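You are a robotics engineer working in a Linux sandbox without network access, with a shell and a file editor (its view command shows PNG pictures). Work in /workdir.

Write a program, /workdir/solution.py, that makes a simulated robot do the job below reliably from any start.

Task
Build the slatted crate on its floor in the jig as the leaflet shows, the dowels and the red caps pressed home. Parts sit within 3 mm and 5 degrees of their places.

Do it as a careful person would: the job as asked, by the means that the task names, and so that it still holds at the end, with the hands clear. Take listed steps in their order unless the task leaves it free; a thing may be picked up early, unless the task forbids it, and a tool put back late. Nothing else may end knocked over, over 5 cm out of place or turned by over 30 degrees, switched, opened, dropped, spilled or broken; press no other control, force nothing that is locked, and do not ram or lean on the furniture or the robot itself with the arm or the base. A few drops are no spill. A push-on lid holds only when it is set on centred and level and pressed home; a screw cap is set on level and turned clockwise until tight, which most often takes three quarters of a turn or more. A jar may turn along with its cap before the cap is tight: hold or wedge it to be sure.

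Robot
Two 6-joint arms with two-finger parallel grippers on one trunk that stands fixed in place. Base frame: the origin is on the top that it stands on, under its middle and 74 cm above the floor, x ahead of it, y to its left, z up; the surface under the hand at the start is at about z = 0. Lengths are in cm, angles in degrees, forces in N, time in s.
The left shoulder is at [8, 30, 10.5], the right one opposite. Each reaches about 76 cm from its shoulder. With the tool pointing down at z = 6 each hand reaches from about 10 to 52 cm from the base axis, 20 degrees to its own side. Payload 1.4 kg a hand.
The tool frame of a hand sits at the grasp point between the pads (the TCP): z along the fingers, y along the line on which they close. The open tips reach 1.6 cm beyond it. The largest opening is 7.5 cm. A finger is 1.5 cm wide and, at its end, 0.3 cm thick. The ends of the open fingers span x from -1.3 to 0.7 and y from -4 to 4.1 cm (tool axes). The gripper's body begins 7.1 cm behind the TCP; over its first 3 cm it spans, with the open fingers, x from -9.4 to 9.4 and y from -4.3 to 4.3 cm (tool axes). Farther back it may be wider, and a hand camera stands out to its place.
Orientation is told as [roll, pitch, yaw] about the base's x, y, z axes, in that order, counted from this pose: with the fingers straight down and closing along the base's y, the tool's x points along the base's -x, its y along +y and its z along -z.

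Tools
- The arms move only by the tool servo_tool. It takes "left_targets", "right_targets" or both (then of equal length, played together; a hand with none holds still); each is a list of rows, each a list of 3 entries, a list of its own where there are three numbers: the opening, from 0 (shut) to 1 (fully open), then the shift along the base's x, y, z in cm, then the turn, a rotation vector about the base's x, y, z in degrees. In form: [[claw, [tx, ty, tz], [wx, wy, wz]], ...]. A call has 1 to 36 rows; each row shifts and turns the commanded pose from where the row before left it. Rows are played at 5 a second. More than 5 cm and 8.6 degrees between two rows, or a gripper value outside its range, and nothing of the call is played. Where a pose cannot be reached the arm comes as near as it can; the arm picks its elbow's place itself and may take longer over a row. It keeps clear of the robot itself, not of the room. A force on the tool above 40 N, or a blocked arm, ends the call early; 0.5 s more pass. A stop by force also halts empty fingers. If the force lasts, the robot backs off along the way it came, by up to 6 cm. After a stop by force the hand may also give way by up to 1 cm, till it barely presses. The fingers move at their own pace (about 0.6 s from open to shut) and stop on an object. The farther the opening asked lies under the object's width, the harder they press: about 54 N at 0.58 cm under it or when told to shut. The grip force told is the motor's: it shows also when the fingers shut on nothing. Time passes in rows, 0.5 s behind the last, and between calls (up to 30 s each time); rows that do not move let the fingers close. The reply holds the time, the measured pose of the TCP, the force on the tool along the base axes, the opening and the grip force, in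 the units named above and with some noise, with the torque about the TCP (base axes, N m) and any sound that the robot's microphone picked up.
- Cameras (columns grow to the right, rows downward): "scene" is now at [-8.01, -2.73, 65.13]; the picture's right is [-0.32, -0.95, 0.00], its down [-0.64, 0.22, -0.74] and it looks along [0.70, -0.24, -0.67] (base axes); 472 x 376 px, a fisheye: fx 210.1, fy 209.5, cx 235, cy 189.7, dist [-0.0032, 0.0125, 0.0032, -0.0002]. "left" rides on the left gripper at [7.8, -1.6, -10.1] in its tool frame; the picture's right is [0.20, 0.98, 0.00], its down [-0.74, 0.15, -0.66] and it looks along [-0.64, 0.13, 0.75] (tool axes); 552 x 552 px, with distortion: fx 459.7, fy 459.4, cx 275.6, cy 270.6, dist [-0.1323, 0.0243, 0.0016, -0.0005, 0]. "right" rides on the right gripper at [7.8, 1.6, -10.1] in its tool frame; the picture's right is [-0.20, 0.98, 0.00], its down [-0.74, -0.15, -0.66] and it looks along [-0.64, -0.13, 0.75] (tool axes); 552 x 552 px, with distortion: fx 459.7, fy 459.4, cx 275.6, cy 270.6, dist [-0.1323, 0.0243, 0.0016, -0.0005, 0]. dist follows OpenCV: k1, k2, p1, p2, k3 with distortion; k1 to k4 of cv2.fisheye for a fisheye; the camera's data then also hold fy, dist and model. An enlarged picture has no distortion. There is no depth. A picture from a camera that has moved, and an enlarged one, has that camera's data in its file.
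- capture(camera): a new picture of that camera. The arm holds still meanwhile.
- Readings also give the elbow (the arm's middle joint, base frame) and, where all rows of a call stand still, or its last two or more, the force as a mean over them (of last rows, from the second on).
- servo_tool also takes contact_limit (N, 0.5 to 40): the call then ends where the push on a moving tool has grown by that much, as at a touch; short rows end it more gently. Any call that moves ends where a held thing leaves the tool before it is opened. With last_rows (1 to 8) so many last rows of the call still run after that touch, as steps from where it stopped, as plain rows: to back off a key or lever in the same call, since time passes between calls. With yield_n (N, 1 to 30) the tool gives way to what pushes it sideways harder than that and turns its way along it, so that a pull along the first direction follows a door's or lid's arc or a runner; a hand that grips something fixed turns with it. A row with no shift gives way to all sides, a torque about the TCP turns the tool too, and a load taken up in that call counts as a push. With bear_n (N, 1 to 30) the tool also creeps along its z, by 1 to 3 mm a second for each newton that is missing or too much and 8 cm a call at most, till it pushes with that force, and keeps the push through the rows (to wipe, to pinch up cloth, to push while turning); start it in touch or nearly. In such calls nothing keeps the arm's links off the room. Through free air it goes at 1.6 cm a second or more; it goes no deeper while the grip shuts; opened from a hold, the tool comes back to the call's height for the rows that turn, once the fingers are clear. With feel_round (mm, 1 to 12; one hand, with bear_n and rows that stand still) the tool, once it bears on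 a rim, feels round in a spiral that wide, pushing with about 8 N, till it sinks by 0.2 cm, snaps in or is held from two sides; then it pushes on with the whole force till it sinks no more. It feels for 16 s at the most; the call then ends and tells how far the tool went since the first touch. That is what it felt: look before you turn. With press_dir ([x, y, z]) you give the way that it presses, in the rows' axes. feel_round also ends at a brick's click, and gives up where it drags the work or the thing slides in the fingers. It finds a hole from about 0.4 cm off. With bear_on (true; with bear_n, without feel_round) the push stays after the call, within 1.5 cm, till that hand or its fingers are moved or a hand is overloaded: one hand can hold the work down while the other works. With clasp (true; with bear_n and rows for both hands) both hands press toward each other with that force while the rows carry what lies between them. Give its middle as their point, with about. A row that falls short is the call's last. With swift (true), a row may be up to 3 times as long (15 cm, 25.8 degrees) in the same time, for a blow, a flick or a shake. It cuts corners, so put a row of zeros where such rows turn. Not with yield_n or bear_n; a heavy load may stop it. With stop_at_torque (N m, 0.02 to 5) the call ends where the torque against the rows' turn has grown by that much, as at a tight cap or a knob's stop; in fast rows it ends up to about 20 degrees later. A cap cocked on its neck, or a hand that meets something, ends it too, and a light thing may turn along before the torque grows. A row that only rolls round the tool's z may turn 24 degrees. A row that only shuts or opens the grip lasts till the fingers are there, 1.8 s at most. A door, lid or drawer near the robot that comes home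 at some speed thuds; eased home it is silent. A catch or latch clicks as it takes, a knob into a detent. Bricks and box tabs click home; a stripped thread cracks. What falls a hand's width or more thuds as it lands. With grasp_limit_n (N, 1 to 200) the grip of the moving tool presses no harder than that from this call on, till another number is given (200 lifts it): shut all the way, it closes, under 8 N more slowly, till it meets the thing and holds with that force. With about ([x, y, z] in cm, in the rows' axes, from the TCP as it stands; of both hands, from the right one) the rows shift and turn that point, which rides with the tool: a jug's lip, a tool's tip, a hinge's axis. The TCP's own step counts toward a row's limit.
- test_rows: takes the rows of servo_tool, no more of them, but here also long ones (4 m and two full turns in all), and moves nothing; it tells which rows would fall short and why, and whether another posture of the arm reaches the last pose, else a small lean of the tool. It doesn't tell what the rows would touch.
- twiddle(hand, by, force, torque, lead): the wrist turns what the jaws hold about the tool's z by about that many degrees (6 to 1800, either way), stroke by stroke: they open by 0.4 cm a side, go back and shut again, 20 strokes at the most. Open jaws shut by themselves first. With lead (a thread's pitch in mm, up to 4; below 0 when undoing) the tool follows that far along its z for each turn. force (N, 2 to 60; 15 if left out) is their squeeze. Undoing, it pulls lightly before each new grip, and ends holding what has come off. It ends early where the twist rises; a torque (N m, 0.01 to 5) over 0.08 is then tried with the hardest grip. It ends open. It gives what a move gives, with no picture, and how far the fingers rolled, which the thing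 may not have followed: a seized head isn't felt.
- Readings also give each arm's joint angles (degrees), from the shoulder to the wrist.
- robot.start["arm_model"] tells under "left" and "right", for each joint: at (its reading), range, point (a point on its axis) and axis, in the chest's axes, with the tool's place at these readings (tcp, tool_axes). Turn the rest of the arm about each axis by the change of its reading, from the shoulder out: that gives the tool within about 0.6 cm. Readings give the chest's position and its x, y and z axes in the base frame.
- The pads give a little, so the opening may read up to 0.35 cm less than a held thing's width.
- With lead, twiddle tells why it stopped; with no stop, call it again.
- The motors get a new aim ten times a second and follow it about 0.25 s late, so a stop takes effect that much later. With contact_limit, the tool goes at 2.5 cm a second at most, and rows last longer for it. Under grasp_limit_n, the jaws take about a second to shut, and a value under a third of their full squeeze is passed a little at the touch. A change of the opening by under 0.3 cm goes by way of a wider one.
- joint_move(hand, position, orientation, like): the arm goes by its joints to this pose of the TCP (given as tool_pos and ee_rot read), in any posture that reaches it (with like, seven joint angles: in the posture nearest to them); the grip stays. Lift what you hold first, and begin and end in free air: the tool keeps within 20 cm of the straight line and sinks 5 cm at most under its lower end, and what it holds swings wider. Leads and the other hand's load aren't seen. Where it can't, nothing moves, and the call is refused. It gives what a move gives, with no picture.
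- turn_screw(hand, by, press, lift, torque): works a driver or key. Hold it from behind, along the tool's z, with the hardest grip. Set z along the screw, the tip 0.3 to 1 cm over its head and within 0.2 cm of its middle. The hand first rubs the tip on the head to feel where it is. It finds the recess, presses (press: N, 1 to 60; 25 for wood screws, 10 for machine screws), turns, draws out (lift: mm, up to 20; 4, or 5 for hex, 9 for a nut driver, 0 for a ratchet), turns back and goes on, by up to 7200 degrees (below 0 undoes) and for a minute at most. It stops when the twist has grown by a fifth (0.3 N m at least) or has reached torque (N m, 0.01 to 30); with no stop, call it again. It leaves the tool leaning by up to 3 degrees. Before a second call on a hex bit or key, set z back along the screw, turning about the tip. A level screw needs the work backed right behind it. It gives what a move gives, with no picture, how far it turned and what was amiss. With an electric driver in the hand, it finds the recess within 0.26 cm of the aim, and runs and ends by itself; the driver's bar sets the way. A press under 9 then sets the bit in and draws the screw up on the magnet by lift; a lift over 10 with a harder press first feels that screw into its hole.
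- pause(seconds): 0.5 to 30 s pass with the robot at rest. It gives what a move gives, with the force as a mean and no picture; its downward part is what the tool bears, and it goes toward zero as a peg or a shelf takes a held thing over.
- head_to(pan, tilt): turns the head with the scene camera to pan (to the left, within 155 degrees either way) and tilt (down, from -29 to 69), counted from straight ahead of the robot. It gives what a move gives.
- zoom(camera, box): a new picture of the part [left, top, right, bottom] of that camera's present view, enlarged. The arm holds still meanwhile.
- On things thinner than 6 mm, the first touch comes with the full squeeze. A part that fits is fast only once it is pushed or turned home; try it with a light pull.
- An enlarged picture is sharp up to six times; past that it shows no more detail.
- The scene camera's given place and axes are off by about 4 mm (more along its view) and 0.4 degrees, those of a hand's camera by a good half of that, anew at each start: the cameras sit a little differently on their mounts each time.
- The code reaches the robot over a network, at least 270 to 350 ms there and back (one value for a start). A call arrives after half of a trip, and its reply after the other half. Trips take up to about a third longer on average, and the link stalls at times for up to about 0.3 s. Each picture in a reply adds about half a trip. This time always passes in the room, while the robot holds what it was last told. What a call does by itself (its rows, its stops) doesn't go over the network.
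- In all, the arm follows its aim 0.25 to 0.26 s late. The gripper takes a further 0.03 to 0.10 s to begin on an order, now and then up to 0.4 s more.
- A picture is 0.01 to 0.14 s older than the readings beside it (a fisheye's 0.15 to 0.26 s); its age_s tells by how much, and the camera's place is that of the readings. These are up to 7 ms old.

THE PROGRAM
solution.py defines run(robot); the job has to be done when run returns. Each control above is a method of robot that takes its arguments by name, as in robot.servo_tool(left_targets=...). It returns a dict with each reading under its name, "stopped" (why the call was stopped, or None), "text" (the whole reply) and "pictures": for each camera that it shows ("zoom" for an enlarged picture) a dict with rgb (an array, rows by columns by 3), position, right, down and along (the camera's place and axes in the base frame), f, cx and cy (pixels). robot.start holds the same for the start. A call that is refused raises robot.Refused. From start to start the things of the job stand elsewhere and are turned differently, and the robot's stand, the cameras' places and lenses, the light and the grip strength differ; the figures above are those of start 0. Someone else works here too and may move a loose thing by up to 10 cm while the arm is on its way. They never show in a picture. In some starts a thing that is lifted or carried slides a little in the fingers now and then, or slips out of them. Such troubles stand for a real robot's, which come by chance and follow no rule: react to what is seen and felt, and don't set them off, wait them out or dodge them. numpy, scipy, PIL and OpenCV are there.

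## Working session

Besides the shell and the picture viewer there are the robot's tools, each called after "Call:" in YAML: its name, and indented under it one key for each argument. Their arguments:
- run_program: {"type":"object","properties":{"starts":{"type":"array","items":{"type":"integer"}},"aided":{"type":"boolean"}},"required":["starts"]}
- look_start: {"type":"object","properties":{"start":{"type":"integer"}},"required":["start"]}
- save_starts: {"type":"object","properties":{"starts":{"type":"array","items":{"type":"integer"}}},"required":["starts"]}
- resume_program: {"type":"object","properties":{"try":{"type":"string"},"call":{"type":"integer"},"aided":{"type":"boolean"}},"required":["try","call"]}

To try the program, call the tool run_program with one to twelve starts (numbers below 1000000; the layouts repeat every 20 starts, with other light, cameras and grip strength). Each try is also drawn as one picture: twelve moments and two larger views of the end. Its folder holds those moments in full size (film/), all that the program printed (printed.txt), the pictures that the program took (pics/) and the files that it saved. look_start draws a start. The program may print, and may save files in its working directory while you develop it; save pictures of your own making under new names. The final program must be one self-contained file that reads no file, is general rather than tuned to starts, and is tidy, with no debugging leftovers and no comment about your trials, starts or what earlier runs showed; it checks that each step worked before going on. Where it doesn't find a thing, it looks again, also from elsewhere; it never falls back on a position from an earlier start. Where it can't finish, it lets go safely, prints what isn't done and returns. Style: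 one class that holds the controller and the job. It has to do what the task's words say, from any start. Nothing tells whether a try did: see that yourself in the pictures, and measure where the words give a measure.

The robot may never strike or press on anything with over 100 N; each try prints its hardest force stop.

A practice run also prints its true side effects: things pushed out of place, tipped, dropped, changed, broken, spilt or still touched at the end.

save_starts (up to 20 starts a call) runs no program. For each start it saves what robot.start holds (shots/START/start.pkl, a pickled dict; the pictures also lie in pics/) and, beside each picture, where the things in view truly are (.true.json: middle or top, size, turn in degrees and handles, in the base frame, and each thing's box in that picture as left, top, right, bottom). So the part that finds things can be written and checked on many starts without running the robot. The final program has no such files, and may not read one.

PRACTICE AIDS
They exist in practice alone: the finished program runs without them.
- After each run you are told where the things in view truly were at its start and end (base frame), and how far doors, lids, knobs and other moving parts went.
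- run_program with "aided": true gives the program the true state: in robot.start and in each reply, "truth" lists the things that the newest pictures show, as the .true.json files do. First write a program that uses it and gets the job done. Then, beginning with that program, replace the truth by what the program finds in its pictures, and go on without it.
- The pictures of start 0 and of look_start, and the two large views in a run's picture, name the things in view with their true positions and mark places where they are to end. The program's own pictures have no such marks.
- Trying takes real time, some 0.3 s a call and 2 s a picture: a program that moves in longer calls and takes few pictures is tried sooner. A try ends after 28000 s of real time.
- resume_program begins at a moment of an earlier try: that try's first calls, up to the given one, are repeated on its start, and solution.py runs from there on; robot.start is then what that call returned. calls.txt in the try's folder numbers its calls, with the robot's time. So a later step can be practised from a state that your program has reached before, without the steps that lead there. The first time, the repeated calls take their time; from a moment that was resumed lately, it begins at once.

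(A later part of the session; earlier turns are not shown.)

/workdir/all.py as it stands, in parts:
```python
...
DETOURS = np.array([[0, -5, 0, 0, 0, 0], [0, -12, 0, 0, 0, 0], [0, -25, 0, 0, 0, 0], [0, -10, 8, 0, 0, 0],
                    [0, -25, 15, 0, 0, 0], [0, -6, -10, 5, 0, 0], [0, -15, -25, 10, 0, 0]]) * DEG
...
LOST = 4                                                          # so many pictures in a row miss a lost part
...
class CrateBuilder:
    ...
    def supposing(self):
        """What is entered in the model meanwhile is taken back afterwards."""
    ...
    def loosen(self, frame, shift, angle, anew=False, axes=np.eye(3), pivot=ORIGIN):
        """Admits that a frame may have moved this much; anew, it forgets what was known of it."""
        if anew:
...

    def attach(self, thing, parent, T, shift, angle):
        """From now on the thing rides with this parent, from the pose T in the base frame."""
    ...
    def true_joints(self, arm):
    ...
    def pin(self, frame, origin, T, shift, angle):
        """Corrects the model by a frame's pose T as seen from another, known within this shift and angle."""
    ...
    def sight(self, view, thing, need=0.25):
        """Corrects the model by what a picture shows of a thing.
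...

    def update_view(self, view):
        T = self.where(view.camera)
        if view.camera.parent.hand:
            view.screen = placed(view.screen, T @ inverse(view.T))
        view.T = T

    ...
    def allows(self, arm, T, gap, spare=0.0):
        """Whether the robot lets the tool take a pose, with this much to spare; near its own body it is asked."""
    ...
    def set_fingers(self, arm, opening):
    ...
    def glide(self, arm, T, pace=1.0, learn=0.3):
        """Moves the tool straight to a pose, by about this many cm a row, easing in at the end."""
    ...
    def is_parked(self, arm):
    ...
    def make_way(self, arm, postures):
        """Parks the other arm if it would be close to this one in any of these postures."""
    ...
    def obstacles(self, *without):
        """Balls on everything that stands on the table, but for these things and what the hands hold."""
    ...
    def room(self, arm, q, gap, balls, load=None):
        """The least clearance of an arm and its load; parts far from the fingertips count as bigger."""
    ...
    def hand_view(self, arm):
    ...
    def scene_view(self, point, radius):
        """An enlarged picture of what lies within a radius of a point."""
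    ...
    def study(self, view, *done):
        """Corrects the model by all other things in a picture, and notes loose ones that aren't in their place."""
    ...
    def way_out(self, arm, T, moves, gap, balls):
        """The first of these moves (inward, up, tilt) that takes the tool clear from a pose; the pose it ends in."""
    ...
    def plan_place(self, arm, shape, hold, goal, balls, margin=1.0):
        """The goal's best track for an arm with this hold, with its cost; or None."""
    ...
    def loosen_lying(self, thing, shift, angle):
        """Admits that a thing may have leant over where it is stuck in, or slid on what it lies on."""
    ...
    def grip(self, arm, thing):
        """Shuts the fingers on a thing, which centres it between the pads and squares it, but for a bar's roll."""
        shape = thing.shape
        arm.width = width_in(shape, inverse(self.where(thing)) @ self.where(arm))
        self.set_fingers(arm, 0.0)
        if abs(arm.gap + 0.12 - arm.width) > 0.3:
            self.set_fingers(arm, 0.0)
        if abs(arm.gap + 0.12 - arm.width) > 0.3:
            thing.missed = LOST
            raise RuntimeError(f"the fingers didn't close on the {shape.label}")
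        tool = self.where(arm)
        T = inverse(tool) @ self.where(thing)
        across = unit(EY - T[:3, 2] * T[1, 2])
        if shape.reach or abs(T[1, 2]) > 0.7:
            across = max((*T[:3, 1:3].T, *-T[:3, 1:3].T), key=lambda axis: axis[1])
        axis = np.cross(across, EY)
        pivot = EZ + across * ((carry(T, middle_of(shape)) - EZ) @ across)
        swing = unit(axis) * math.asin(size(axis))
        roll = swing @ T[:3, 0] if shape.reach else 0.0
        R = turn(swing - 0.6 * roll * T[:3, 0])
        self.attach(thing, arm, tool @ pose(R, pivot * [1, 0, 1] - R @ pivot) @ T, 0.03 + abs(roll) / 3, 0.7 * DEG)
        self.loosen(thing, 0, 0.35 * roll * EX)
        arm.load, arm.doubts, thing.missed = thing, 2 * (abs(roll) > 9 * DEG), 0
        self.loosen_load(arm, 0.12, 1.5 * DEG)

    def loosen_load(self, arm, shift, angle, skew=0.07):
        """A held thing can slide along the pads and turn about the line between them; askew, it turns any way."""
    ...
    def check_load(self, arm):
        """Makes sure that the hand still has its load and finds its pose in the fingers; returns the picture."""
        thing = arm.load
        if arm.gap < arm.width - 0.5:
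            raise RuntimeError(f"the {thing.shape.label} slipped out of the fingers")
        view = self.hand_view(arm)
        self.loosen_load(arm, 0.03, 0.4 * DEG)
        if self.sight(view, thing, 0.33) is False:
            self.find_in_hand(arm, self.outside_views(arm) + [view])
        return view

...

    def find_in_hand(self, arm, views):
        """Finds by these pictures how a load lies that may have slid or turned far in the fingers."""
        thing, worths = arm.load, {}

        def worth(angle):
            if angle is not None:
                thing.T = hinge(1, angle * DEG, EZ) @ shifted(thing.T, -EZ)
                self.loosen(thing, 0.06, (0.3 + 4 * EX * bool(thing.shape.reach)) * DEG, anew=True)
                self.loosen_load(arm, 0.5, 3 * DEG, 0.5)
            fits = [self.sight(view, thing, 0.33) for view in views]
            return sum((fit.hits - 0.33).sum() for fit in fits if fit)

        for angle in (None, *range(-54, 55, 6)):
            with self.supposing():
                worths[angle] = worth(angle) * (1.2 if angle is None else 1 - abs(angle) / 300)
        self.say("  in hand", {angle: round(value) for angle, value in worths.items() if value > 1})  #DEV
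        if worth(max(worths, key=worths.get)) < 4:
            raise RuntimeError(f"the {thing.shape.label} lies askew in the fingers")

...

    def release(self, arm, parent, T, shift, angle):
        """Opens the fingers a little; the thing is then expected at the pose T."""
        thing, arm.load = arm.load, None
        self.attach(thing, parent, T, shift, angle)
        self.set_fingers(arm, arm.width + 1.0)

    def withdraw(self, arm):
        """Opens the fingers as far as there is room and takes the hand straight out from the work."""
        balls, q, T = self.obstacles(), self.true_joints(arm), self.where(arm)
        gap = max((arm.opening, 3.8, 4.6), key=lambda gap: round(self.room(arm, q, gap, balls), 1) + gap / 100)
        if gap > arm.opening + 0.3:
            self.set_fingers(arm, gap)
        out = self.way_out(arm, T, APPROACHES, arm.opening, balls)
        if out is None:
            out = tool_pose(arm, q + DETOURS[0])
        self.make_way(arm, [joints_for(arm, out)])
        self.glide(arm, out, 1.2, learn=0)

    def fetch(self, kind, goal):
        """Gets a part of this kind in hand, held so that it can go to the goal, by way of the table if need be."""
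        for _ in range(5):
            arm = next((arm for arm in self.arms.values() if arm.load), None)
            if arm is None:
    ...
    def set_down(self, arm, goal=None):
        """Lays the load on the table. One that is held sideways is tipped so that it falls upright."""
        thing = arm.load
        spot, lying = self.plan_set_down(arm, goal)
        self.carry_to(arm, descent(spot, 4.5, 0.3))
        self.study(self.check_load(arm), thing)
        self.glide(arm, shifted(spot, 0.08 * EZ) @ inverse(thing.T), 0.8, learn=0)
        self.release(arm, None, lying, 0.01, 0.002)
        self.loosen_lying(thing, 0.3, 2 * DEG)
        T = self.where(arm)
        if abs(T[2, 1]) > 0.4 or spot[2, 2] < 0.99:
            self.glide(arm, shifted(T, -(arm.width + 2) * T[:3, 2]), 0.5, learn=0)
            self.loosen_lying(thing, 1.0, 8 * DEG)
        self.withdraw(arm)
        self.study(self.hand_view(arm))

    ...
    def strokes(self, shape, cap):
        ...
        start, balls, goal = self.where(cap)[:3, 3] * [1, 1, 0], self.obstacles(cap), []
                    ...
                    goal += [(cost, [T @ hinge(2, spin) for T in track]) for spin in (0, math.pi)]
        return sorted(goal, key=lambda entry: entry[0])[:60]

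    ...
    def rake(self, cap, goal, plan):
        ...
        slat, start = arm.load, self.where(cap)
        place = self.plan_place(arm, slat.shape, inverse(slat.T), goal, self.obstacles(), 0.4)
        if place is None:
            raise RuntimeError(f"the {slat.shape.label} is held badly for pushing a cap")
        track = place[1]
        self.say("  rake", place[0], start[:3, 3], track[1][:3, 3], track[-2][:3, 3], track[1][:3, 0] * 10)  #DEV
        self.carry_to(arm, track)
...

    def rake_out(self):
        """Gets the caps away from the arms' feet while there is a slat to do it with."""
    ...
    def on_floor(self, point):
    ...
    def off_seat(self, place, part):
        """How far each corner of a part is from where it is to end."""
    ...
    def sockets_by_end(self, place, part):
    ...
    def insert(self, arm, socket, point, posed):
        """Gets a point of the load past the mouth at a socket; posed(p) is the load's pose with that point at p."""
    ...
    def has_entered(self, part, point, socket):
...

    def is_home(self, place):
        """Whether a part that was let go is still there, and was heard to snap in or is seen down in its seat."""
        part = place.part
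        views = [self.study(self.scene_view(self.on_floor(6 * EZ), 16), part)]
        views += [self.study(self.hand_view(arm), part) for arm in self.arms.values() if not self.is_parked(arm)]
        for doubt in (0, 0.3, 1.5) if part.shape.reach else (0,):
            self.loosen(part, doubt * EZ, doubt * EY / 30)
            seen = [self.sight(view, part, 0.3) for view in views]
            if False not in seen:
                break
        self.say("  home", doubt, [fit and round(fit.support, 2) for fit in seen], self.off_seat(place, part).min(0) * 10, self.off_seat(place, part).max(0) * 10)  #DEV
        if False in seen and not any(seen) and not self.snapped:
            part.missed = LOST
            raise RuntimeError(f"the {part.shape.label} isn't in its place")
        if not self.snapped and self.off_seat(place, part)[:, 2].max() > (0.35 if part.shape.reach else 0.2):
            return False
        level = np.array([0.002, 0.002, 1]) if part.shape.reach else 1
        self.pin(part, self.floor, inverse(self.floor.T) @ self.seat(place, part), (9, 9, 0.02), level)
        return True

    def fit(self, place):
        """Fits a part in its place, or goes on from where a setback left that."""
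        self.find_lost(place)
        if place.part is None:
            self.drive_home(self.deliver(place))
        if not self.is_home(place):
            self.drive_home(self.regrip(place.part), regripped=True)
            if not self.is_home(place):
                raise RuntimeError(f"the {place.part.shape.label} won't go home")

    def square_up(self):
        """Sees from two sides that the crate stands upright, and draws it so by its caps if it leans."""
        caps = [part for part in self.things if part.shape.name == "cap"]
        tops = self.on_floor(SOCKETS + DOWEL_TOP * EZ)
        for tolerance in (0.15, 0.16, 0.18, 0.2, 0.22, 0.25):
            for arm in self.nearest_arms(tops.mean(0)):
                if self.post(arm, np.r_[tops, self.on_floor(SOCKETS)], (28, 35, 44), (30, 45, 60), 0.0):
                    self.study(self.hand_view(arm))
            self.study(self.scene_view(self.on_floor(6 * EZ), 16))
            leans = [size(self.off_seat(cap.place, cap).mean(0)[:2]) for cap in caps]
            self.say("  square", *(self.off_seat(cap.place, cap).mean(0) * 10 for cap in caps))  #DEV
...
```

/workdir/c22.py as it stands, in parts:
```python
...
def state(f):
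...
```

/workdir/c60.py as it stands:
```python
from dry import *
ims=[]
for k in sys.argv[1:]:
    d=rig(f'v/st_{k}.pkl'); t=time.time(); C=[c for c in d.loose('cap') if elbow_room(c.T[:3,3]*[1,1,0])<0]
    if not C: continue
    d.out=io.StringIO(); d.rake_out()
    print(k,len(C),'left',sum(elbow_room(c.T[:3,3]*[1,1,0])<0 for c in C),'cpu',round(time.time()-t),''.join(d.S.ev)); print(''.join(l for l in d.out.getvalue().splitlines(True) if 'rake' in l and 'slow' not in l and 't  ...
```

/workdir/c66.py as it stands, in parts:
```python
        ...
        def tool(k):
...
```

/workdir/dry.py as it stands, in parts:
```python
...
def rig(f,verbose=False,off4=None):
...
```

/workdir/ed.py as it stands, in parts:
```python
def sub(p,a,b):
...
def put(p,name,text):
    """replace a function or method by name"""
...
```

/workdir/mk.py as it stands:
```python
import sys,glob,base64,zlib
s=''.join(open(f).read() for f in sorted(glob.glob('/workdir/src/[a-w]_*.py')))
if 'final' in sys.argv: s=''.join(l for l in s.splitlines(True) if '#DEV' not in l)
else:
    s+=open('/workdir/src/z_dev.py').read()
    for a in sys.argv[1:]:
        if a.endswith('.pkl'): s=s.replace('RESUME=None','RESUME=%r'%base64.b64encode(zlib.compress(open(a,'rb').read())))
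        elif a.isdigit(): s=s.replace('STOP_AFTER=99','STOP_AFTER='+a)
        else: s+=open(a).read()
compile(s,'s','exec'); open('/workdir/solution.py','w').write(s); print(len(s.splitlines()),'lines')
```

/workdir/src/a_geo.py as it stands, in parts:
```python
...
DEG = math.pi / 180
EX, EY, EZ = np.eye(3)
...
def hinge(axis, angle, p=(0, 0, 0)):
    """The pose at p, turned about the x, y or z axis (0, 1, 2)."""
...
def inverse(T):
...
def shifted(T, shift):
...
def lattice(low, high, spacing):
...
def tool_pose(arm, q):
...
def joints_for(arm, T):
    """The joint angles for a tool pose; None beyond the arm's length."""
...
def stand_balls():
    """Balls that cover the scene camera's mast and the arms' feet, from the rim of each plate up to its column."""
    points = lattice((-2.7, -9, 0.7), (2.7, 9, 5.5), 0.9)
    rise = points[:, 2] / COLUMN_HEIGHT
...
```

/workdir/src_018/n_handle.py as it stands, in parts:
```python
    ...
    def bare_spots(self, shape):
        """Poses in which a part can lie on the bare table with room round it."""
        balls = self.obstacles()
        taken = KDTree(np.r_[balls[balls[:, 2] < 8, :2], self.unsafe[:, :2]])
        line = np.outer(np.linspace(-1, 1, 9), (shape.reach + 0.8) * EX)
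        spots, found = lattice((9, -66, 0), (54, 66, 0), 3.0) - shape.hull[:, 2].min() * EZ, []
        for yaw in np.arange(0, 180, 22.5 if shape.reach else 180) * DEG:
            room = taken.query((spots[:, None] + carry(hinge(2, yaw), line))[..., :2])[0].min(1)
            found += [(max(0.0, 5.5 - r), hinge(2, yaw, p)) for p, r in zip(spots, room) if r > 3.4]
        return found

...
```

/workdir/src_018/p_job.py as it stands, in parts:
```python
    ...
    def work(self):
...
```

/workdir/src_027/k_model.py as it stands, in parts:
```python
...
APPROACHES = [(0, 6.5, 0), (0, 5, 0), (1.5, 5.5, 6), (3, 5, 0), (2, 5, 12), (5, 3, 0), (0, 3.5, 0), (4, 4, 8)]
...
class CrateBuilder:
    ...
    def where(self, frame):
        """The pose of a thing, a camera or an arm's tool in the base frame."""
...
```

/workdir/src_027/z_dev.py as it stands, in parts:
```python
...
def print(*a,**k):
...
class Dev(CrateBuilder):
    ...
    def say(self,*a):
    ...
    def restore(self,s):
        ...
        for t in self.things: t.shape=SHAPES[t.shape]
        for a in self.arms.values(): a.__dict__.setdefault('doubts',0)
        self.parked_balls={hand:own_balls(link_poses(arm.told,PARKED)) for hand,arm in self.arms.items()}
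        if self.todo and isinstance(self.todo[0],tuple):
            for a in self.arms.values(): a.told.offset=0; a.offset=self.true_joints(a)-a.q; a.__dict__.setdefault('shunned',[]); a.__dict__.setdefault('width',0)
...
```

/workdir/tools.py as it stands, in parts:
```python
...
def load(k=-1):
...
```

```bash
cd /workdir; cat dry.py; cat c61.py; cat > /tmp/t4.py <<'E'
import sys; sys.path.insert(0,'/workdir')
from dry import *
np.set_printoptions(precision=1,suppress=True,linewidth=200)
d=rig('v/st_3.pkl'); d.out=sys.stdout
R=CrateBuilder.route
def route(arm,goal,gap,*a):
    r=R(d,arm,goal,gap,*a); print('route',arm.hand,d.true_joints(arm)/DEG,goal/DEG,a,[d.room(arm,q,gap,d.obstacles(),arm.load).round(1) for q in (d.true_joints(arm),goal)],r is not None); return r
d.route=route
try: d.rake_out()
except KeyboardInterrupt: pass
print(DETOURS/DEG)
E
python /tmp/t4.py 2>/dev/null | cut -c1-200
```

```text
# kinematic dry run of the planners from a saved state
from c22 import *
import traceback
FRICTION_LAG*=0
def rig(f,verbose=False,off4=None):
    d=state(f); d.out=sys.stdout if verbose else io.StringIO(); S=d.S=Record(t=0,calls=0,pics=0,ev=[]); d.reading=dict(d.reading)
    d.unsafe=d.unsafe[~((elbow_room(d.unsafe)<10)&(d.unsafe[:,0]>2)&(KDTree(d.clutter[:,:2]).query(d.unsafe[:,:2])[0]>3))]
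    for a in d.arms.values():
        if off4 is not None: d.state[a.at.start+3]=off4*DEG
        a.q=PARKED-d.error_map(a,PARKED,a.sense)@d.state[a.at]; a.command=tool_pose(a.told,a.q); d.note_joints(a,a.q)
    def ask(control,**kw):
        if control=='test_rows': S.ev.append('?'); return {'text':''}
        r=d.reading; S.calls+=1; h=list(kw)[0][:-8]; a=d.arms[h]; rows=kw[h+'_targets']; S.t+=.2*len(rows)+.9
        assert max(size(np.array(x[1])) for x in rows)<5 and max(size(np.array(x[2])) for x in rows)<8.6,'row too long'
        C=a.command
        for x in rows: C=pose(turn(np.array(x[2])*DEG)@C[:3,:3],C[:3,3]+x[1])
        r[h+'_tool_pos']=C[:3,3]; r[h+'_ee_rot']=Rotation.from_matrix((C@POINT_DOWN)[:3,:3]).as_euler('xyz',degrees=True)
        r[h+'_finger_gap']=a.opening or a.width-.1; r['stopped']=None; r['text']=''; r['time_s']=round(S.t); r[h+'_wrist_force']=[0,0,0]; return r
    def view(*a): S.pics+=1; S.t+=.6; return Record(n=0)
    pk=d.pick; br=d.bring; sd=d.set_down
    def pick(p,*a,**k): S.ev.append(f' {p.arm.hand[0].upper()}{p.thing.shape.name[0]}{p.cost:.0f}'+(f'/{math.asin(-p.grasp[2,0])/DEG:.0f}' if not p.thing.shape.reach else '')+('*' if k else '')); return pk(p,*a,**k)
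    def bring(arm,g,pts):
        r=br(arm,g,pts); w=d.arms[OTHER[arm.hand]]; S.ev.append('!' if d.is_parked(w) else ''); S.ev.append(f'r{abs(r[2,1])/DEG:.0f}'*int(abs(r[2,1])>.01)); return r
    def set_down(*a): S.ev.append('>'); return sd(*a)
    def press(arm): d.glide(arm,shifted(d.where(arm),-d.off_seat(arm.load.place,arm.load)[:,2].mean()*EZ)); d.snapped=True
    def is_home(p): return d.snapped or SHAPES[p.kind].reach
    d.ask=ask; d.hand_view=d.scene_view=view; d.study=lambda v,*a:v; d.sight=lambda *a:Record(support=1); d.pick=pick; d.bring=bring; d.set_down=set_down; d.press=press; d.is_home=is_home
    d.persist=lambda s,*a:s(*a); d.n=0
    rk=d.rake
    def rake(cap,g,p):
        S.ev.append(' RAKE[')
        try: rk(cap,g,p)
        except Exception as e: S.ev.append(repr(e)); traceback.print_exc(); raise KeyboardInterrupt
        cap.missed=0; S.ev.append(']')
    d.rake=rake
    return d
def dry(f,verbose=False,off4=None):
    d=rig(f,verbose,off4); S=d.S; t=time.time()
    try: d.assemble(); d.stand_back(); msg='ok'
    except RuntimeError as e: msg='FAIL '+str(e)+' @'+' '.join(x.name for x in traceback.extract_tb(e.__traceback__)[2:] if x.name!='g')
    print(f[-9:-4],msg,'t',round(S.t),'calls',S.calls,'pics',S.pics,'cpu',round(time.time()-t),''.join(S.ev),flush=True); return d
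if __name__=='__main__':
    o=[float(a[2:]) for a in sys.argv if a.startswith('o=')]
    for k in sys.argv[1:]:
        if k.isdigit(): dry(f'v/st_{k}.pkl','-v' in sys.argv,*o)
from dry import *
def zoomtop(d,c,R=22,k=10,extra=()):
    im=np.full((2*R*k,2*R*k,3),255,np.uint8); px=lambda p:(int((c[1]+R-p[1])*k),int((c[0]+R-p[0])*k))
    for p in d.unsafe: cv2.circle(im,px(p),3,(190,190,190),-1)
    for B,col in ((d.obstacles(),(0,120,0)),(d.furniture[d.furniture[:,2]<5],(0,0,0)),(d.clutter,(255,0,0))):
        for p in B: cv2.circle(im,px(p),max(1,int(p[3]*k)),col,1)
    for P in extra: cv2.polylines(im,[cv2.convexHull(np.array([px(p) for p in P]))],True,(0,0,255))
    return im
if __name__=='__main__':
  ims=[]
  for k in sys.argv[1:]:
    d=rig(f'v/st_{k}.pkl'); C=[c for c in d.loose('cap') if elbow_room(c.T[:3,3]*[1,1,0])<0]; w=d.plan_rake(); E=[]
    if w:
        cap,goal,plan=w; tr=d.plan_place(plan.arm,plan.thing.shape,inverse(plan.thing.T)@plan.grasp,goal,d.obstacles(plan.thing),.4)[1]; E=[carry(T,plan.thing.shape.hull) for T in (tr[1],tr[-2])]
    ims.append(zoomtop(d,C[0].T[:3,3]+[4,0,0],extra=E))
  sheet(ims,cols=3,size=440,labels=sys.argv[1:])
0 rake 2 t 383.6
0 pick right short [ 18.7 -22.8   0.8] cost 13.0 gap 4.4 at [ 5.7 -0.   1.3] pitch/roll [15.  0.] q [ 19. -20. 144.  44.  97.  28.]
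route right [-110.   26.   40.   76.   90.   -0.] [ 19.3 -23.5 131.   60.2  96.6  27.7] (2.0, 15) [np.float64(4.1), np.float64(3.6)] True
0   rake 9.656196152611527 [  4.9 -17.8   0. ] [  1.6 -12.    5. ] [ 13.5 -12.    5. ] [0.  8.7 5. ]
route right [ 19.3 -23.5 131.   60.3  96.6  27.7] [112.5 -41.8 139.6  39.2 105.   17. ] (2.0, 15) [np.float64(2.2), np.float64(0.3)] False
route right [ 19.3 -23.5 131.   60.3  96.6  27.7] [112.5 -41.8 139.6  39.2 105.   17. ] (1.4, 30) [np.float64(2.2), np.float64(0.3)] False
route right [ 19.3 -23.5 131.   60.3  96.6  27.7] [112.5 -41.8 139.6  39.2 105.   17. ] (1.3, 60) [np.float64(2.2), np.float64(0.3)] False
route right [ 19.3 -23.5 131.   60.3  96.6  27.7] [112.5 -41.8 139.6  39.2 105.   17. ] (0.7, 100) [np.float64(2.2), np.float64(0.3)] False
[[  0.  -5.   0.   0.   0.   0.]
 [  0. -12.   0.   0.   0.   0.]
 [  0. -25.   0.   0.   0.   0.]
 [  0. -10.   8.   0.   0.   0.]
 [  0. -25.  15.   0.   0.   0.]
 [  0.  -6. -10.   5.   0.   0.]
 [  0. -15. -25.  10.   0.   0.]]
```

```bash
cd /workdir; python c61.py 3 4 8 19 1 9
```

```text
(no output)
```

View /workdir/v/a.png

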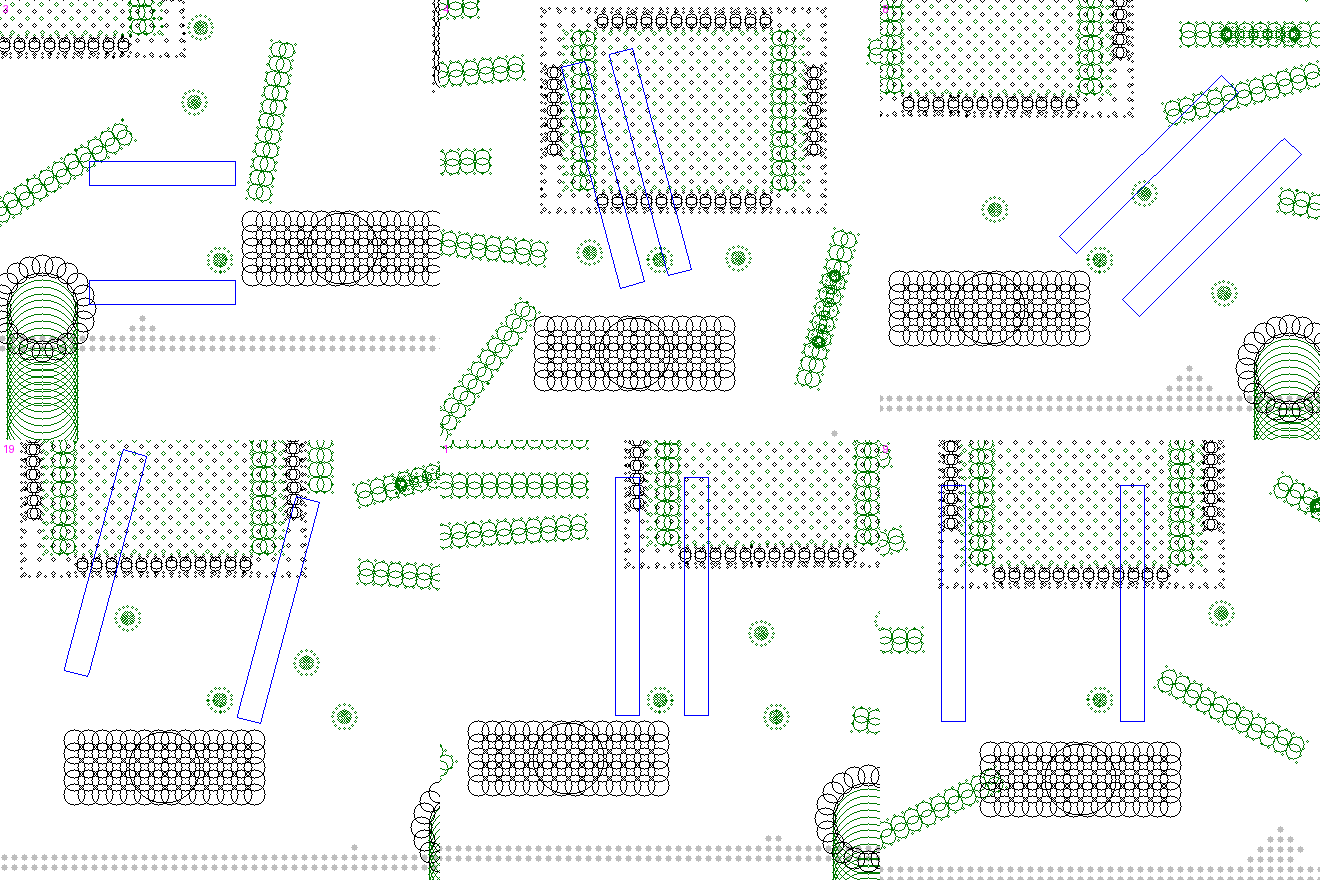

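```bash
cd /workdir; grep -n "stand_balls\|\.furniture" src/*.py | cut -c1-170; python - <<'E'
from ed import *
sub('n_','''        place = self.plan_place(arm, slat.shape, inverse(slat.T), goal, self.obstacles(), 0.4)
        if place is None:
            raise RuntimeError(f"the {slat.shape.label} is held badly for pushing a cap")
        track = place[1]
        self.say("  rake", place[0], start''','''        balls = self.obstacles()
        places = filter(None, (self.plan_place(arm, slat.shape, inverse(slat.T), [way], balls, 0.4) for way in goal))
        for cost, track in sorted(places, key=lambda place: place[0]):
            if all(self.allows(arm, T @ inverse(slat.T), slat.shape.reach and 2.4, 0.3) for T in track[:3]):
                break
        else:
            raise RuntimeError(f"the {slat.shape.label} is held badly for pushing a cap")
        self.say("  rake", cost, start''')
sub('n_','slat.shape.reach and 2.4','arm.width')
E
python mk.py; python - <<'E'
from c22 import *
d=state('v/st_3.pkl'); r=d.furniture[:,3]; print([(k,len(list(g))) for k,g in itertools.groupby(r.round(2))]); r=d.clutter[:,3]; print([(k,len(list(g))) for k,g in itertools.groupby(r.round(2))])
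E
```

```text
src/a_geo.py:348:def stand_balls():
src/k_model.py:42:        self.furniture = stand_balls()
src/l_move.py:38:        if min(clearance(solid, stand_balls()), clearance(solid[:-3], own_balls(links)[:-3])) > 4.5:
src/l_move.py:144:        return np.concatenate(parts + [self.furniture, self.clutter])
src/m_look.py:227:        self.furniture = np.concatenate([self.furniture] + [carry_balls(T, box_balls(*box)) for box in boxes])
src/m_look.py:267:        near = KDTree(np.r_[parts[:, :2], self.furniture[:, :2]])
src/o_mend.py:126:        from_furniture = KDTree(self.furniture[:, :2]).query(points[:, :, 0, :2])[0][..., None]
2800 lines
[(np.float64(1.1), 160), (np.float64(3.6), 26), (np.float64(0.0), 128), (np.float64(1.6), 24), (np.float64(0.0), 248), (np.float64(0.27), 300), (np.float64(0.0), 100), (np.float64(0.65), 24), (np.float64(0.0), 100), (np.float64(0.65), 24), (np.float64(0.0), 60), (np.float64(0.65), 14), (np.float64(0.0), 60), (np.float64(0.65), 14)]
[(np.float64(0.8), 1832), (np.float64(1.0), 2108)]
```

```bash
cd /workdir; python - <<'E'
from ed import *
sub('z_',"        for a in self.arms.values(): a.__dict__.setdefault('doubts',0)\n","        for a in self.arms.values(): a.__dict__.setdefault('doubts',0)\n        if self.furniture[0,3]==1.1: self.furniture=np.r_[stand_balls(),self.furniture[186:]]\n")
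E
python mk.py; python c60.py 1 3 4 6 8 9 12 14 19 2>&1 | cut -c1-200; python c61.py 3 4 8 19 1 9
```

```text
2801 lines
1 1 left 0 cpu 7 ??? RAKE[ Ll6??????>]
0 pick left long [13.  50.7  0.8] cost 6.3 gap 4.4 at [ 0.2 -0.   1.2] pitch/roll [10. -0.] q [-69.  -7. 134.  44.  87. -22.]
0   rake 6.152319837579058 [11.8 20.8  0. ] [14.4  9.7  3.6] [23.9 15.1  3.6] [-4.9  8.5 -2.1]
3 1 left 0 cpu 7  RAKE[ Ll9?>]
0 pick left long [32.5 33.8  0.8] cost 9.2 gap 4.4 at [0.2 0.  1.2] pitch/roll [10.  0.] q [-11.   7. 122.  50. 100.  80.]
0   rake 8.82536908273661 [  4.9 -17.8   0. ] [10.7 -8.6  3.6] [ 5.  -7.1  3.6] [2.5 9.4 2.1]
4 2 left 1 cpu 3  RAKE[ Ll12???>]
0 pick left long [ 1.2 47.5  0.8] cost 11.8 gap 4.4 at [-2.3  0.   1.3] pitch/roll [-15.   0.] q [-118.    9.  123.   61.   84.   25.]
0   rake 10.018257766789091 [15.4 27.4  0. ] [23.9 33.1  5.6] [25.2 28.4  5.6] [-9.  -2.4 -3.7]
6 1 left 0 cpu 5  RAKE[ Ll6???>]
0 pick left long [13.5 50.8  0.8] cost 5.6 gap 4.4 at [-1.9  0.   1.2] pitch/roll [ 3. -0.] q [-73.   4. 124.  49.  91.  12.]
0   rake 4.8505409384919655 [15.7 33.3  0. ] [20.2 42.4  3.2] [25.8 36.8  3.2] [-7.  -7.  -1.7]
8 2 left 0 cpu 10  RAKE[ Ll5???>] RAKE[ Ll5???>]
0 pick left long [15.3 60.6  0.8] cost 5.1 gap 4.4 at [-1.8 -0.   1.2] pitch/roll [10. -0.] q [-70.  18. 107.  46.  87. -25.]
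0   rake 4.637749136168065 [10.8 18.9  0. ] [20.  14.4  4.2] [13.7  8.1  4.2] [-6.8  6.8 -2.6]
0 pick left long [15.  63.   0.8] cost 4.7 gap 4.4 at [-1.9  0.   1.2] pitch/roll [ 3. -0.] q [-74.  29.  91.  57.  91.  -6.]
0   rake 3.930445268805135 [15.8 29.4  0. ] [24.3 35.1  4.2] [26.9 25.6  4.2] [-9.3 -2.5 -2.6]
9 1 left 0 cpu 4  RAKE[ Ll6???>]
0 pick left long [19.6 57.8  0.8] cost 6.4 gap 4.4 at [-1.9  0.   1.2] pitch/roll [3. 0.] q [-68.  21. 103.  53.  92.  23.]
0   rake 5.399056503492047 [13.9 28.1  0. ] [23.6 24.8  4.2] [23.6 42.7  4.2] [-9.7  0.  -2.6]
12 2 left 0 cpu 12  RAKE[ Ll5>]? RAKE[ Rl5???>]
0 pick left long [32.1 18.9  0.8] cost 4.6 gap 4.4 at [-4.3 -0.   1.3] pitch/roll [15. -0.] q [ 15.   5. 124.  48.  76. -72.]
0   rake 2.625302441902562 [ 15.5 -23.5   0. ] [ 12.2 -13.8   3.2] [ 17.1 -13.8   3.2] [-0.  -9.8 -1.7]
0 pick right long [9.7 9.7 0.8] cost 5.4 gap 4.4 at [-1.9  0.   1.2] pitch/roll [ 3. -0.] q [75. 33. 86. 60. 92. 76.]
0   rake 4.3787305580461275 [ 14.8 -36.8  -0. ] [ 24.5 -33.5   5.6] [ 24.5 -42.4   5.6] [-9.3  0.  -3.7]
14 1 left 0 cpu 2  RAKE[ Ll7???>]
0 pick left long [19.  60.7  0.8] cost 7.1 gap 4.4 at [3.9 0.  1.2] pitch/roll [ 3. -0.] q [-62.  32.  88.  58.  90. -24.]
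0   rake 5.268809001249364 [13.2 32.5  0. ] [22.8 29.2  4.2] [22.8 44.1  4.2] [9.7 0.  2.6]
19 1 left 0 cpu 4  RAKE[ Ll9?>]
0 pick left long [16.6 60.9  0.8] cost 8.7 gap 4.4 at [ 2.3 -0.   1.3] pitch/roll [-14.9  -0. ] q [-72.  45.  71.  80.  93.  -3.]
0   rake 7.081053972916688 [12.7 24.5  0. ] [21.3 18.8  5.6] [25.9 36.1  5.6] [ 9.  -2.4  3.7]
```

View /workdir/v/a.png

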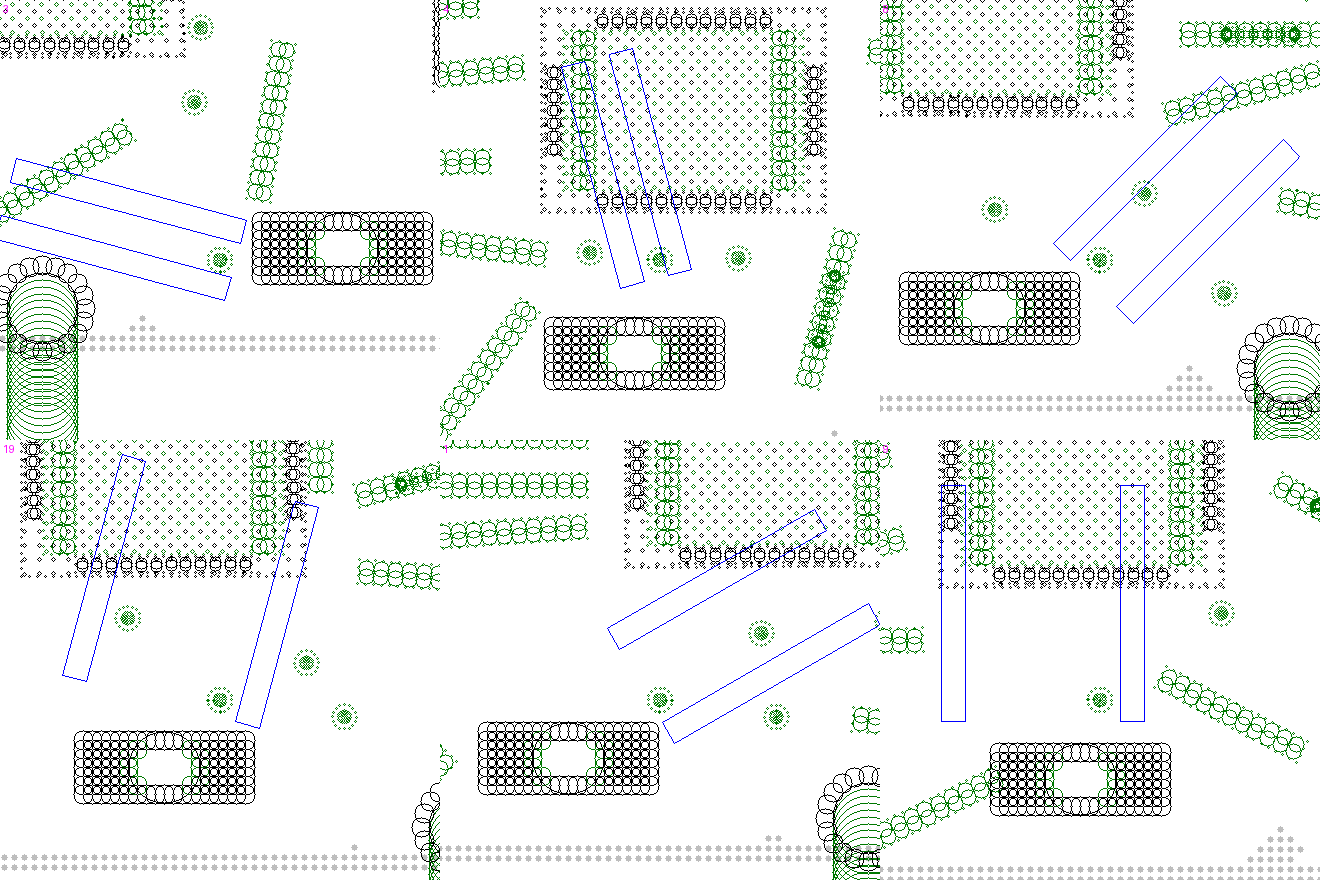

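```bash
cd /workdir; python - <<'E'
from ed import *
sub('a_','lattice((-2.7, -9, 0.7), (2.7, 9, 5.5), 0.9)','lattice((-2.7, -9, 0), (2.7, 9, 5.4), 0.9)')
sub('n_','key=lambda entry: entry[0])[:60]','key=lambda entry: entry[0])[:120]')
# sideways holds
put('n_','withdraw','''
    def withdraw(self, arm):
        """Takes the hand straight out from the work, opened as far as there is room; a lying hand first draws back."""
        T = self.where(arm)
        if abs(T[2, 1]) > 0.4:
            self.glide(arm, shifted(T, -3.8 * T[:3, 2]), 0.5, learn=0)
        balls, q, T = self.obstacles(), self.true_joints(arm), self.where(arm)
        gap = max((arm.opening, 3.8, 4.6), key=lambda gap: round(self.room(arm, q, gap, balls), 1) + gap / 100)
        if gap > arm.opening + 0.3:
            self.set_fingers(arm, gap)
        out = self.way_out(arm, T, APPROACHES, arm.opening, balls)
        if out is None:
            out = tool_pose(arm, q + DETOURS[0])
        self.make_way(arm, [joints_for(arm, out)])
        self.glide(arm, out, 1.2, learn=0)
''')
E
grep -n "APPROACHES =" -A3 src/*.py; grep -n "def supposing" -B1 -A14 src/k_model.py; sed -n 1,40p src/b_parts.py; sed -n 1,30p src/k_model.py
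```

```text
src/k_model.py:20:APPROACHES = [(0, 6.5, 0), (0, 5, 0), (1.5, 5.5, 6), (3, 5, 0), (2, 5, 12), (5, 3, 0), (0, 3.5, 0), (4, 4, 8)]
src/k_model.py-21-LOST = 4                                                          # so many pictures in a row miss a lost part
src/k_model.py-22-TRIES = 8
src/k_model.py-23-SETBACKS = (RuntimeError, ValueError, TypeError, LookupError)
93-    @contextmanager
94:    def supposing(self):
95-        """What is entered in the model meanwhile is taken back afterwards."""
96-        kept = self.state.copy(), self.covariance.copy(), list(self.frames), list(self.things)
97-        poses = [frame.T for frame in self.frames]
98-        try:
99-            yield
100-        finally:
101-            self.state, self.covariance, self.frames, self.things = kept
102-            for frame, T in zip(self.frames, poses):
103-                frame.T = T
104-
105-    def loosen(self, frame, shift, angle, anew=False, axes=np.eye(3), pivot=ORIGIN):
106-        """Admits that a frame may have moved this much; anew, it forgets what was known of it."""
107-        if anew:
108-            self.covariance[frame.at], self.covariance[:, frame.at] = 0, 0

# ---------------------------------------------------------------- the kit
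# A bar's frame is in the middle of its slat, x along it. The floor's is between
# its four holes, level with their mouths. Dowels and caps have theirs at the foot.

SLAT_HALF_WIDTH, SLAT_THICK = 1.2, 1.6
DOWEL_LENGTH, DOWEL_RADIUS, DOWEL_DEPTH = 12.4, 0.5, 1.6
CAP_HEIGHT, CAP_RADIUS, CAP_DEPTH = 2.1, 1.2, 1.2
SNAP_TRAVEL, HOLE_PLAY = 0.4, 0.05
FLOOR_TOP, RACK_FOOT, RACK_TOP = 2.8, 0.6, 3.2
DOWEL_TOP = DOWEL_LENGTH - DOWEL_DEPTH
SOCKETS = np.array([[6.0, 10, 0], [6, -10, 0], [-6, 10, 0], [-6, -10, 0]])
LONG_SIDES, SHORT_SIDES = [[0, 1], [2, 3]], [[0, 2], [1, 3]]
EDGE_ROUNDING = np.array([[0.01, 0.01, 0.09], [-0.01, -0.01, -0.01]])
LAYERS = ["long", "short", "green", "short", "long", "handle"]


def leaflet():
    """The places of the parts, in the order in which they are fitted."""
    steps = [("dowel", [socket], 0.0, -DOWEL_DEPTH) for socket in range(len(SOCKETS))]
    for layer, kind in enumerate(LAYERS):
        steps += [(kind, side, DOWEL_TOP, layer * SLAT_THICK) for side in (SHORT_SIDES if layer % 2 else LONG_SIDES)]
    steps += [("cap", [socket], DOWEL_TOP, DOWEL_TOP - CAP_DEPTH) for socket in range(len(SOCKETS))]
    return [Record(kind=kind, sockets=at, mouth=mouth, level=level, part=None) for kind, at, mouth, level in steps]


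def edge_marks(a, b, spacing=0.7, inset=0.25, most=22):
    """Points along an edge, short of its ends, each with the edge's direction."""
    a, b = np.array(a, float), np.array(b, float)
    along = unit(b - a)
    count = int(np.clip(size(b - a) / spacing, 4, most))
    return np.c_[np.linspace(a + inset * along, b - inset * along, count), np.tile(along, (count, 1))]


def box_balls(low, high):
    """Points along a box's edges, and balls that fill it."""
    low, high = np.array(low, float), np.array(high, float)
    points = lattice(low, high, 0.81)
    on_edge = (np.isclose(points, low) | np.isclose(points, high)).sum(1) > 1
    radius = (high - low).min() / 2

# ---------------------------------------------------------------- the controller and the job

FOOT_TILT = -1.0 * DEG
OFFSET_SPREAD = np.array([0.45, 0.4, 0.5, 2.6, 1.5, 2.7]) * DEG
SAG = np.array([0, 0.012, 0.0, 0.033, 0.06, 0.07]) * DEG          # per cm of the hand's lever
SAG_SPREAD = np.array([0, 0.006, 0.008, 0.02, 0.025, 0.08]) * DEG
BACKLASH = np.array([-0.16, -0.02, 0, 0, -0.09, -0.04]) * DEG
WOBBLE_SPREAD = np.array([0.09, 0.04, 0.05, 0.09, 0.09, 0.09]) * DEG
LEAST_STEP = np.array([0.04, 0.05, 0.06, 0.08, 0.1, 0.13]) * DEG
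COMMAND_SPREAD = np.repeat([0.1, 0.2 * DEG], 3)
JOINT_REACH = np.array([40, 40, 35, 25, 20, 14])                  # about how far each joint swings things
PARKED = np.array([-110, 26, 40, 76, 90, 0]) * DEG
TURNED_IN = np.array([39, 29, 41, 76, 90, 0]) * DEG
CALIBRATION_POSES = [(40, 30, 22, 0, 18), (60, 24, 20, 55, 8), (20, 22, 20, 70, 10),
                     (-5, 20, 20, -75, 5), (10, 33, 21, -45, 22), (-45, 17, 20, 10, -3)]
DETOURS = np.array([[0, -5, 0, 0, 0, 0], [0, -12, 0, 0, 0, 0], [0, -25, 0, 0, 0, 0], [0, -10, 8, 0, 0, 0],
                    [0, -25, 15, 0, 0, 0], [0, -6, -10, 5, 0, 0], [0, -15, -25, 10, 0, 0]]) * DEG
UNCHARTED = balls_at(np.r_[lattice((12, -90, 10), (60, 90, 10), 4), lattice((54, -90, 14), (54, 90, 30), 4)], 3.0)
APPROACHES = [(0, 6.5, 0), (0, 5, 0), (1.5, 5.5, 6), (3, 5, 0), (2, 5, 12), (5, 3, 0), (0, 3.5, 0), (4, 4, 8)]
LOST = 4                                                          # so many pictures in a row miss a lost part
TRIES = 8
SETBACKS = (RuntimeError, ValueError, TypeError, LookupError)
HOVER, BITE, RAISED = 0.27, 0.46, 1.25                            # over and past a mouth; a bar's far end over its own
ASIDES = np.r_[np.zeros((2, 3)), 0.13 * circle(4)]                # where a part is tried round a mouth


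class CrateBuilder:
    def __init__(self, robot):
        self.robot = robot
```

```bash
cd /workdir; cat runs/027*/log.txt runs/022*/log.txt | grep -E " home |^[0-9]+ fit " | sed 's/np.float64//g' | awk '/ fit /{k=$3} / home /{print k,$0}' | sed 's/  */ /g' > /tmp/h.txt; wc -l /tmp/h.txt; grep -v "dowel\|cap" /tmp/h.txt | grep -E "False|home (0.3|1.5)" | cut -c1-130 | head -30; echo; grep -v "dowel\|cap" /tmp/h.txt | python -c "
import sys,re,numpy as np
B=[max([float(x) for x in re.findall(r'\((0\.\d+)\)',l)] or [0]) for l in sys.stdin]; print(np.sort(B)[:20])"; grep "dowel\|cap" /tmp/h.txt | python -c "
import sys,re,numpy as np
B=[max([float(x) for x in re.findall(r'\((0\.\d+)\)',l)] or [0]) for l in sys.stdin]; print(np.sort(B)[:20])"
```

```text
499 /tmp/h.txt
[('long', 962 home 1.5 [(0.7), None, False] [-2.7 0.2 10.8] [-0.1 1.8 24.7]
[('long', 968 home 1.5 [(0.47), False] [-2.6 -1.6 10.7] [-0.1 5.1 52.8]
[('long', 984 home 1.5 [(0.62), None] [ 0.6 2.7 -32.6] [ 1.8 3.1 -28.9]
[('handle', 1034 home 1.5 [(0.39), None, False] [ -0.5 1.6 -41.6] [ 3.9 3. -28.2]

[0.39 0.47 0.52 0.55 0.58 0.59 0.59 0.59 0.6  0.6  0.6  0.6  0.61 0.61
 0.61 0.62 0.62 0.62 0.62 0.62]
[0.   0.   0.   0.   0.   0.   0.   0.   0.   0.   0.   0.   0.38 0.38
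 0.39 0.39 0.39 0.39 0.4  0.4 ]
```

```bash
cd /workdir; python - <<'E'
from ed import *
put('n_','withdraw','''
    def withdraw(self, arm):
        """Opens the fingers as far as there is room and takes the hand straight out from the work."""
        balls, q, T = self.obstacles(), self.true_joints(arm), self.where(arm)
        gap = max((arm.opening, 3.8, 4.6), key=lambda gap: round(self.room(arm, q, gap, balls), 1) + gap / 100)
        if gap > arm.opening + 0.3:
            self.set_fingers(arm, gap)
        out = self.way_out(arm, T, APPROACHES, arm.opening, balls)
        if out is None:
            out = tool_pose(arm, q + DETOURS[0])
        self.make_way(arm, [joints_for(arm, out)])
        self.glide(arm, out, 1.2, learn=0)
''')
put('n_','release','''
    def release(self, arm, parent, T, shift, angle):
        """Opens the fingers a little, and draws them out if one is under the load. That is then expected at T."""
        thing, arm.load, tool = arm.load, None, self.where(arm)
        self.attach(thing, parent, T, shift, angle)
        self.set_fingers(arm, arm.width + 1.0)
        if abs(tool[2, 1]) > 0.4:
            self.glide(arm, shifted(tool, -3.8 * tool[:3, 2]), 0.5, learn=0)
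''')
sub('n_','''        self.loosen_lying(thing, 0.3, 2 * DEG)
        T = self.where(arm)
        if abs(T[2, 1]) > 0.4 or spot[2, 2] < 0.99:
            self.glide(arm, shifted(T, -(arm.width + 2) * T[:3, 2]), 0.5, learn=0)
            self.loosen_lying(thing, 1.0, 8 * DEG)
''','''        self.loosen_lying(thing, *((1.0, 8 * DEG) if spot[2, 2] < 0.99 else (0.3, 2 * DEG)))
''')
put('n_','find_in_hand','''
    def find_in_hand(self, arm, views):
        """Finds by these pictures how a load lies that may have slid or turned far in the fingers."""
        thing = arm.load

        def suppose(angle):
            if angle is not None:
                thing.T = hinge(1, angle * DEG, EZ) @ shifted(thing.T, -EZ)
                self.loosen(thing, 0.06, (0.3 + 4 * EX * bool(thing.shape.reach)) * DEG, anew=True)
                self.loosen_load(arm, 0.5, 3 * DEG, 0.5)

        weights = {None: 1.2, **{angle: 1 - abs(angle) / 300 for angle in range(-54, 55, 6)}}
        if not self.adopt_likeliest(thing, views, suppose, weights):
            raise RuntimeError(f"the {thing.shape.label} lies askew in the fingers")
''')
sub('k_','''    def update_view(self, view):''','''    def adopt_likeliest(self, thing, views, suppose, weights):
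        """Adopts that of some weighted suppositions under which the pictures show a thing best; True if they do."""
        def worth(supposition):
            suppose(supposition)
            fits = [self.sight(view, thing, 0.33) for view in views]
            return sum((fit.hits - 0.33).sum() for fit in fits if fit)

        worths = {}
        for supposition, weight in weights.items():
            with self.supposing():
                worths[supposition] = weight * worth(supposition)
        self.say("  likeliest", [(key, round(worths[key])) for key in sorted(worths, key=worths.get)[:-6:-1]])  #DEV
        return worth(max(worths, key=worths.get)) > 4

    def update_view(self, view):''')
put('p_','is_home','''
    def is_home(self, place):
        """Whether a part that was let go is still there, and was heard to snap in or is seen down in its seat."""
        part = place.part
        views = [self.study(self.scene_view(self.on_floor(6 * EZ), 16), part)]
        views += [self.study(self.hand_view(arm), part) for arm in self.arms.values() if not self.is_parked(arm)]
        seen = [self.sight(view, part, 0.3) for view in views]
        there = self.snapped or any(seen) or False not in seen
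        if part.shape.reach and (False in seen or best_support(seen) < 0.5):
            there = self.find_on_dowels(part, views)
        off = self.off_seat(place, part)
        self.say("  home", [fit and round(fit.support, 2) for fit in seen], off.min(0) * 10, off.max(0) * 10)  #DEV
        if not there or not self.is_started(place, part):
            self.unassign(part)
            part.missed = 0 if there else LOST
            raise RuntimeError(f"the {part.shape.label} isn't in its place")
        if not self.snapped and off[:, 2].max() > (0.35 if part.shape.reach else 0.2):
            return False
        level = np.array([0.002, 0.002, 1]) if part.shape.reach else 1
        self.pin(part, self.floor, inverse(self.floor.T) @ self.seat(place, part), (9, 9, 0.02), level)
        return True

    def is_started(self, place, part):
        """Whether a part is past the mouths of a place."""
        ends = self.sockets_by_end(place, part) if part.shape.reach else {0: place.sockets[0]}
        return all(self.has_entered(part, entrance(part.shape, end), socket) for end, socket in ends.items())

    def find_on_dowels(self, bar, views):
        """Finds by these pictures how high each end of a bar hangs on its dowel; False if they don't show it."""
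        seat, reach = self.seat(bar.place, bar), bar.shape.reach

        def suppose(rises):
            T = shifted(seat, np.mean(rises) * EZ) @ hinge(1, (rises[0] - rises[1]) / (2 * reach))
            self.attach(bar, self.floor, T, 0.2, 1.5 * DEG)
            self.loosen(bar, 0, 4 * DEG * EX)

        pairs = itertools.product(np.arange(0, bar.place.mouth - bar.place.level + 0.7, 0.7), repeat=2)
        weights = {rises: 1.0 if any(rises) else 1.2 for rises in pairs if np.ptp(rises) < reach / 2.2}
        return self.adopt_likeliest(bar, views, suppose, weights)
''')
E
grep -n "def ends_agree" -B3 -A12 src/c_vis.py
```

```text
143-    return refine(view, Y, prior, marks, fit.step, [1.3, 1.3]) if len(marks) >= 12 else None
144-
145-
146:def ends_agree(shape, fit):
147-    """False if a bar's fit rests on its sides alone while one of its ends should be in view."""
148-    crosswise = np.abs(fit.marks[:, 3]) < 0.8
149-    ends = [fit.hits[crosswise & (end * fit.marks[:, 0] > shape.reach - 1)] for end in (1, -1)]
150-    return not shape.reach or all(len(hits) < 14 or hits.mean() > 0.2 for hits in ends)
151-
152-
153-def shown_marks(view, Y, lines, screen):
154-    """Point, direction and line number of each mark that is in the picture and not behind the screen."""
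155-    marks = np.concatenate([np.c_[line, np.full(len(line), k)] for k, line in enumerate(lines)])
156-    marks = marks[in_frame(view, pixels(view, carry(Y, marks[:, :3])))]
157-    return marks[~hidden(screen, np.zeros(3), carry(Y, marks[:, :3]))]
158-
```

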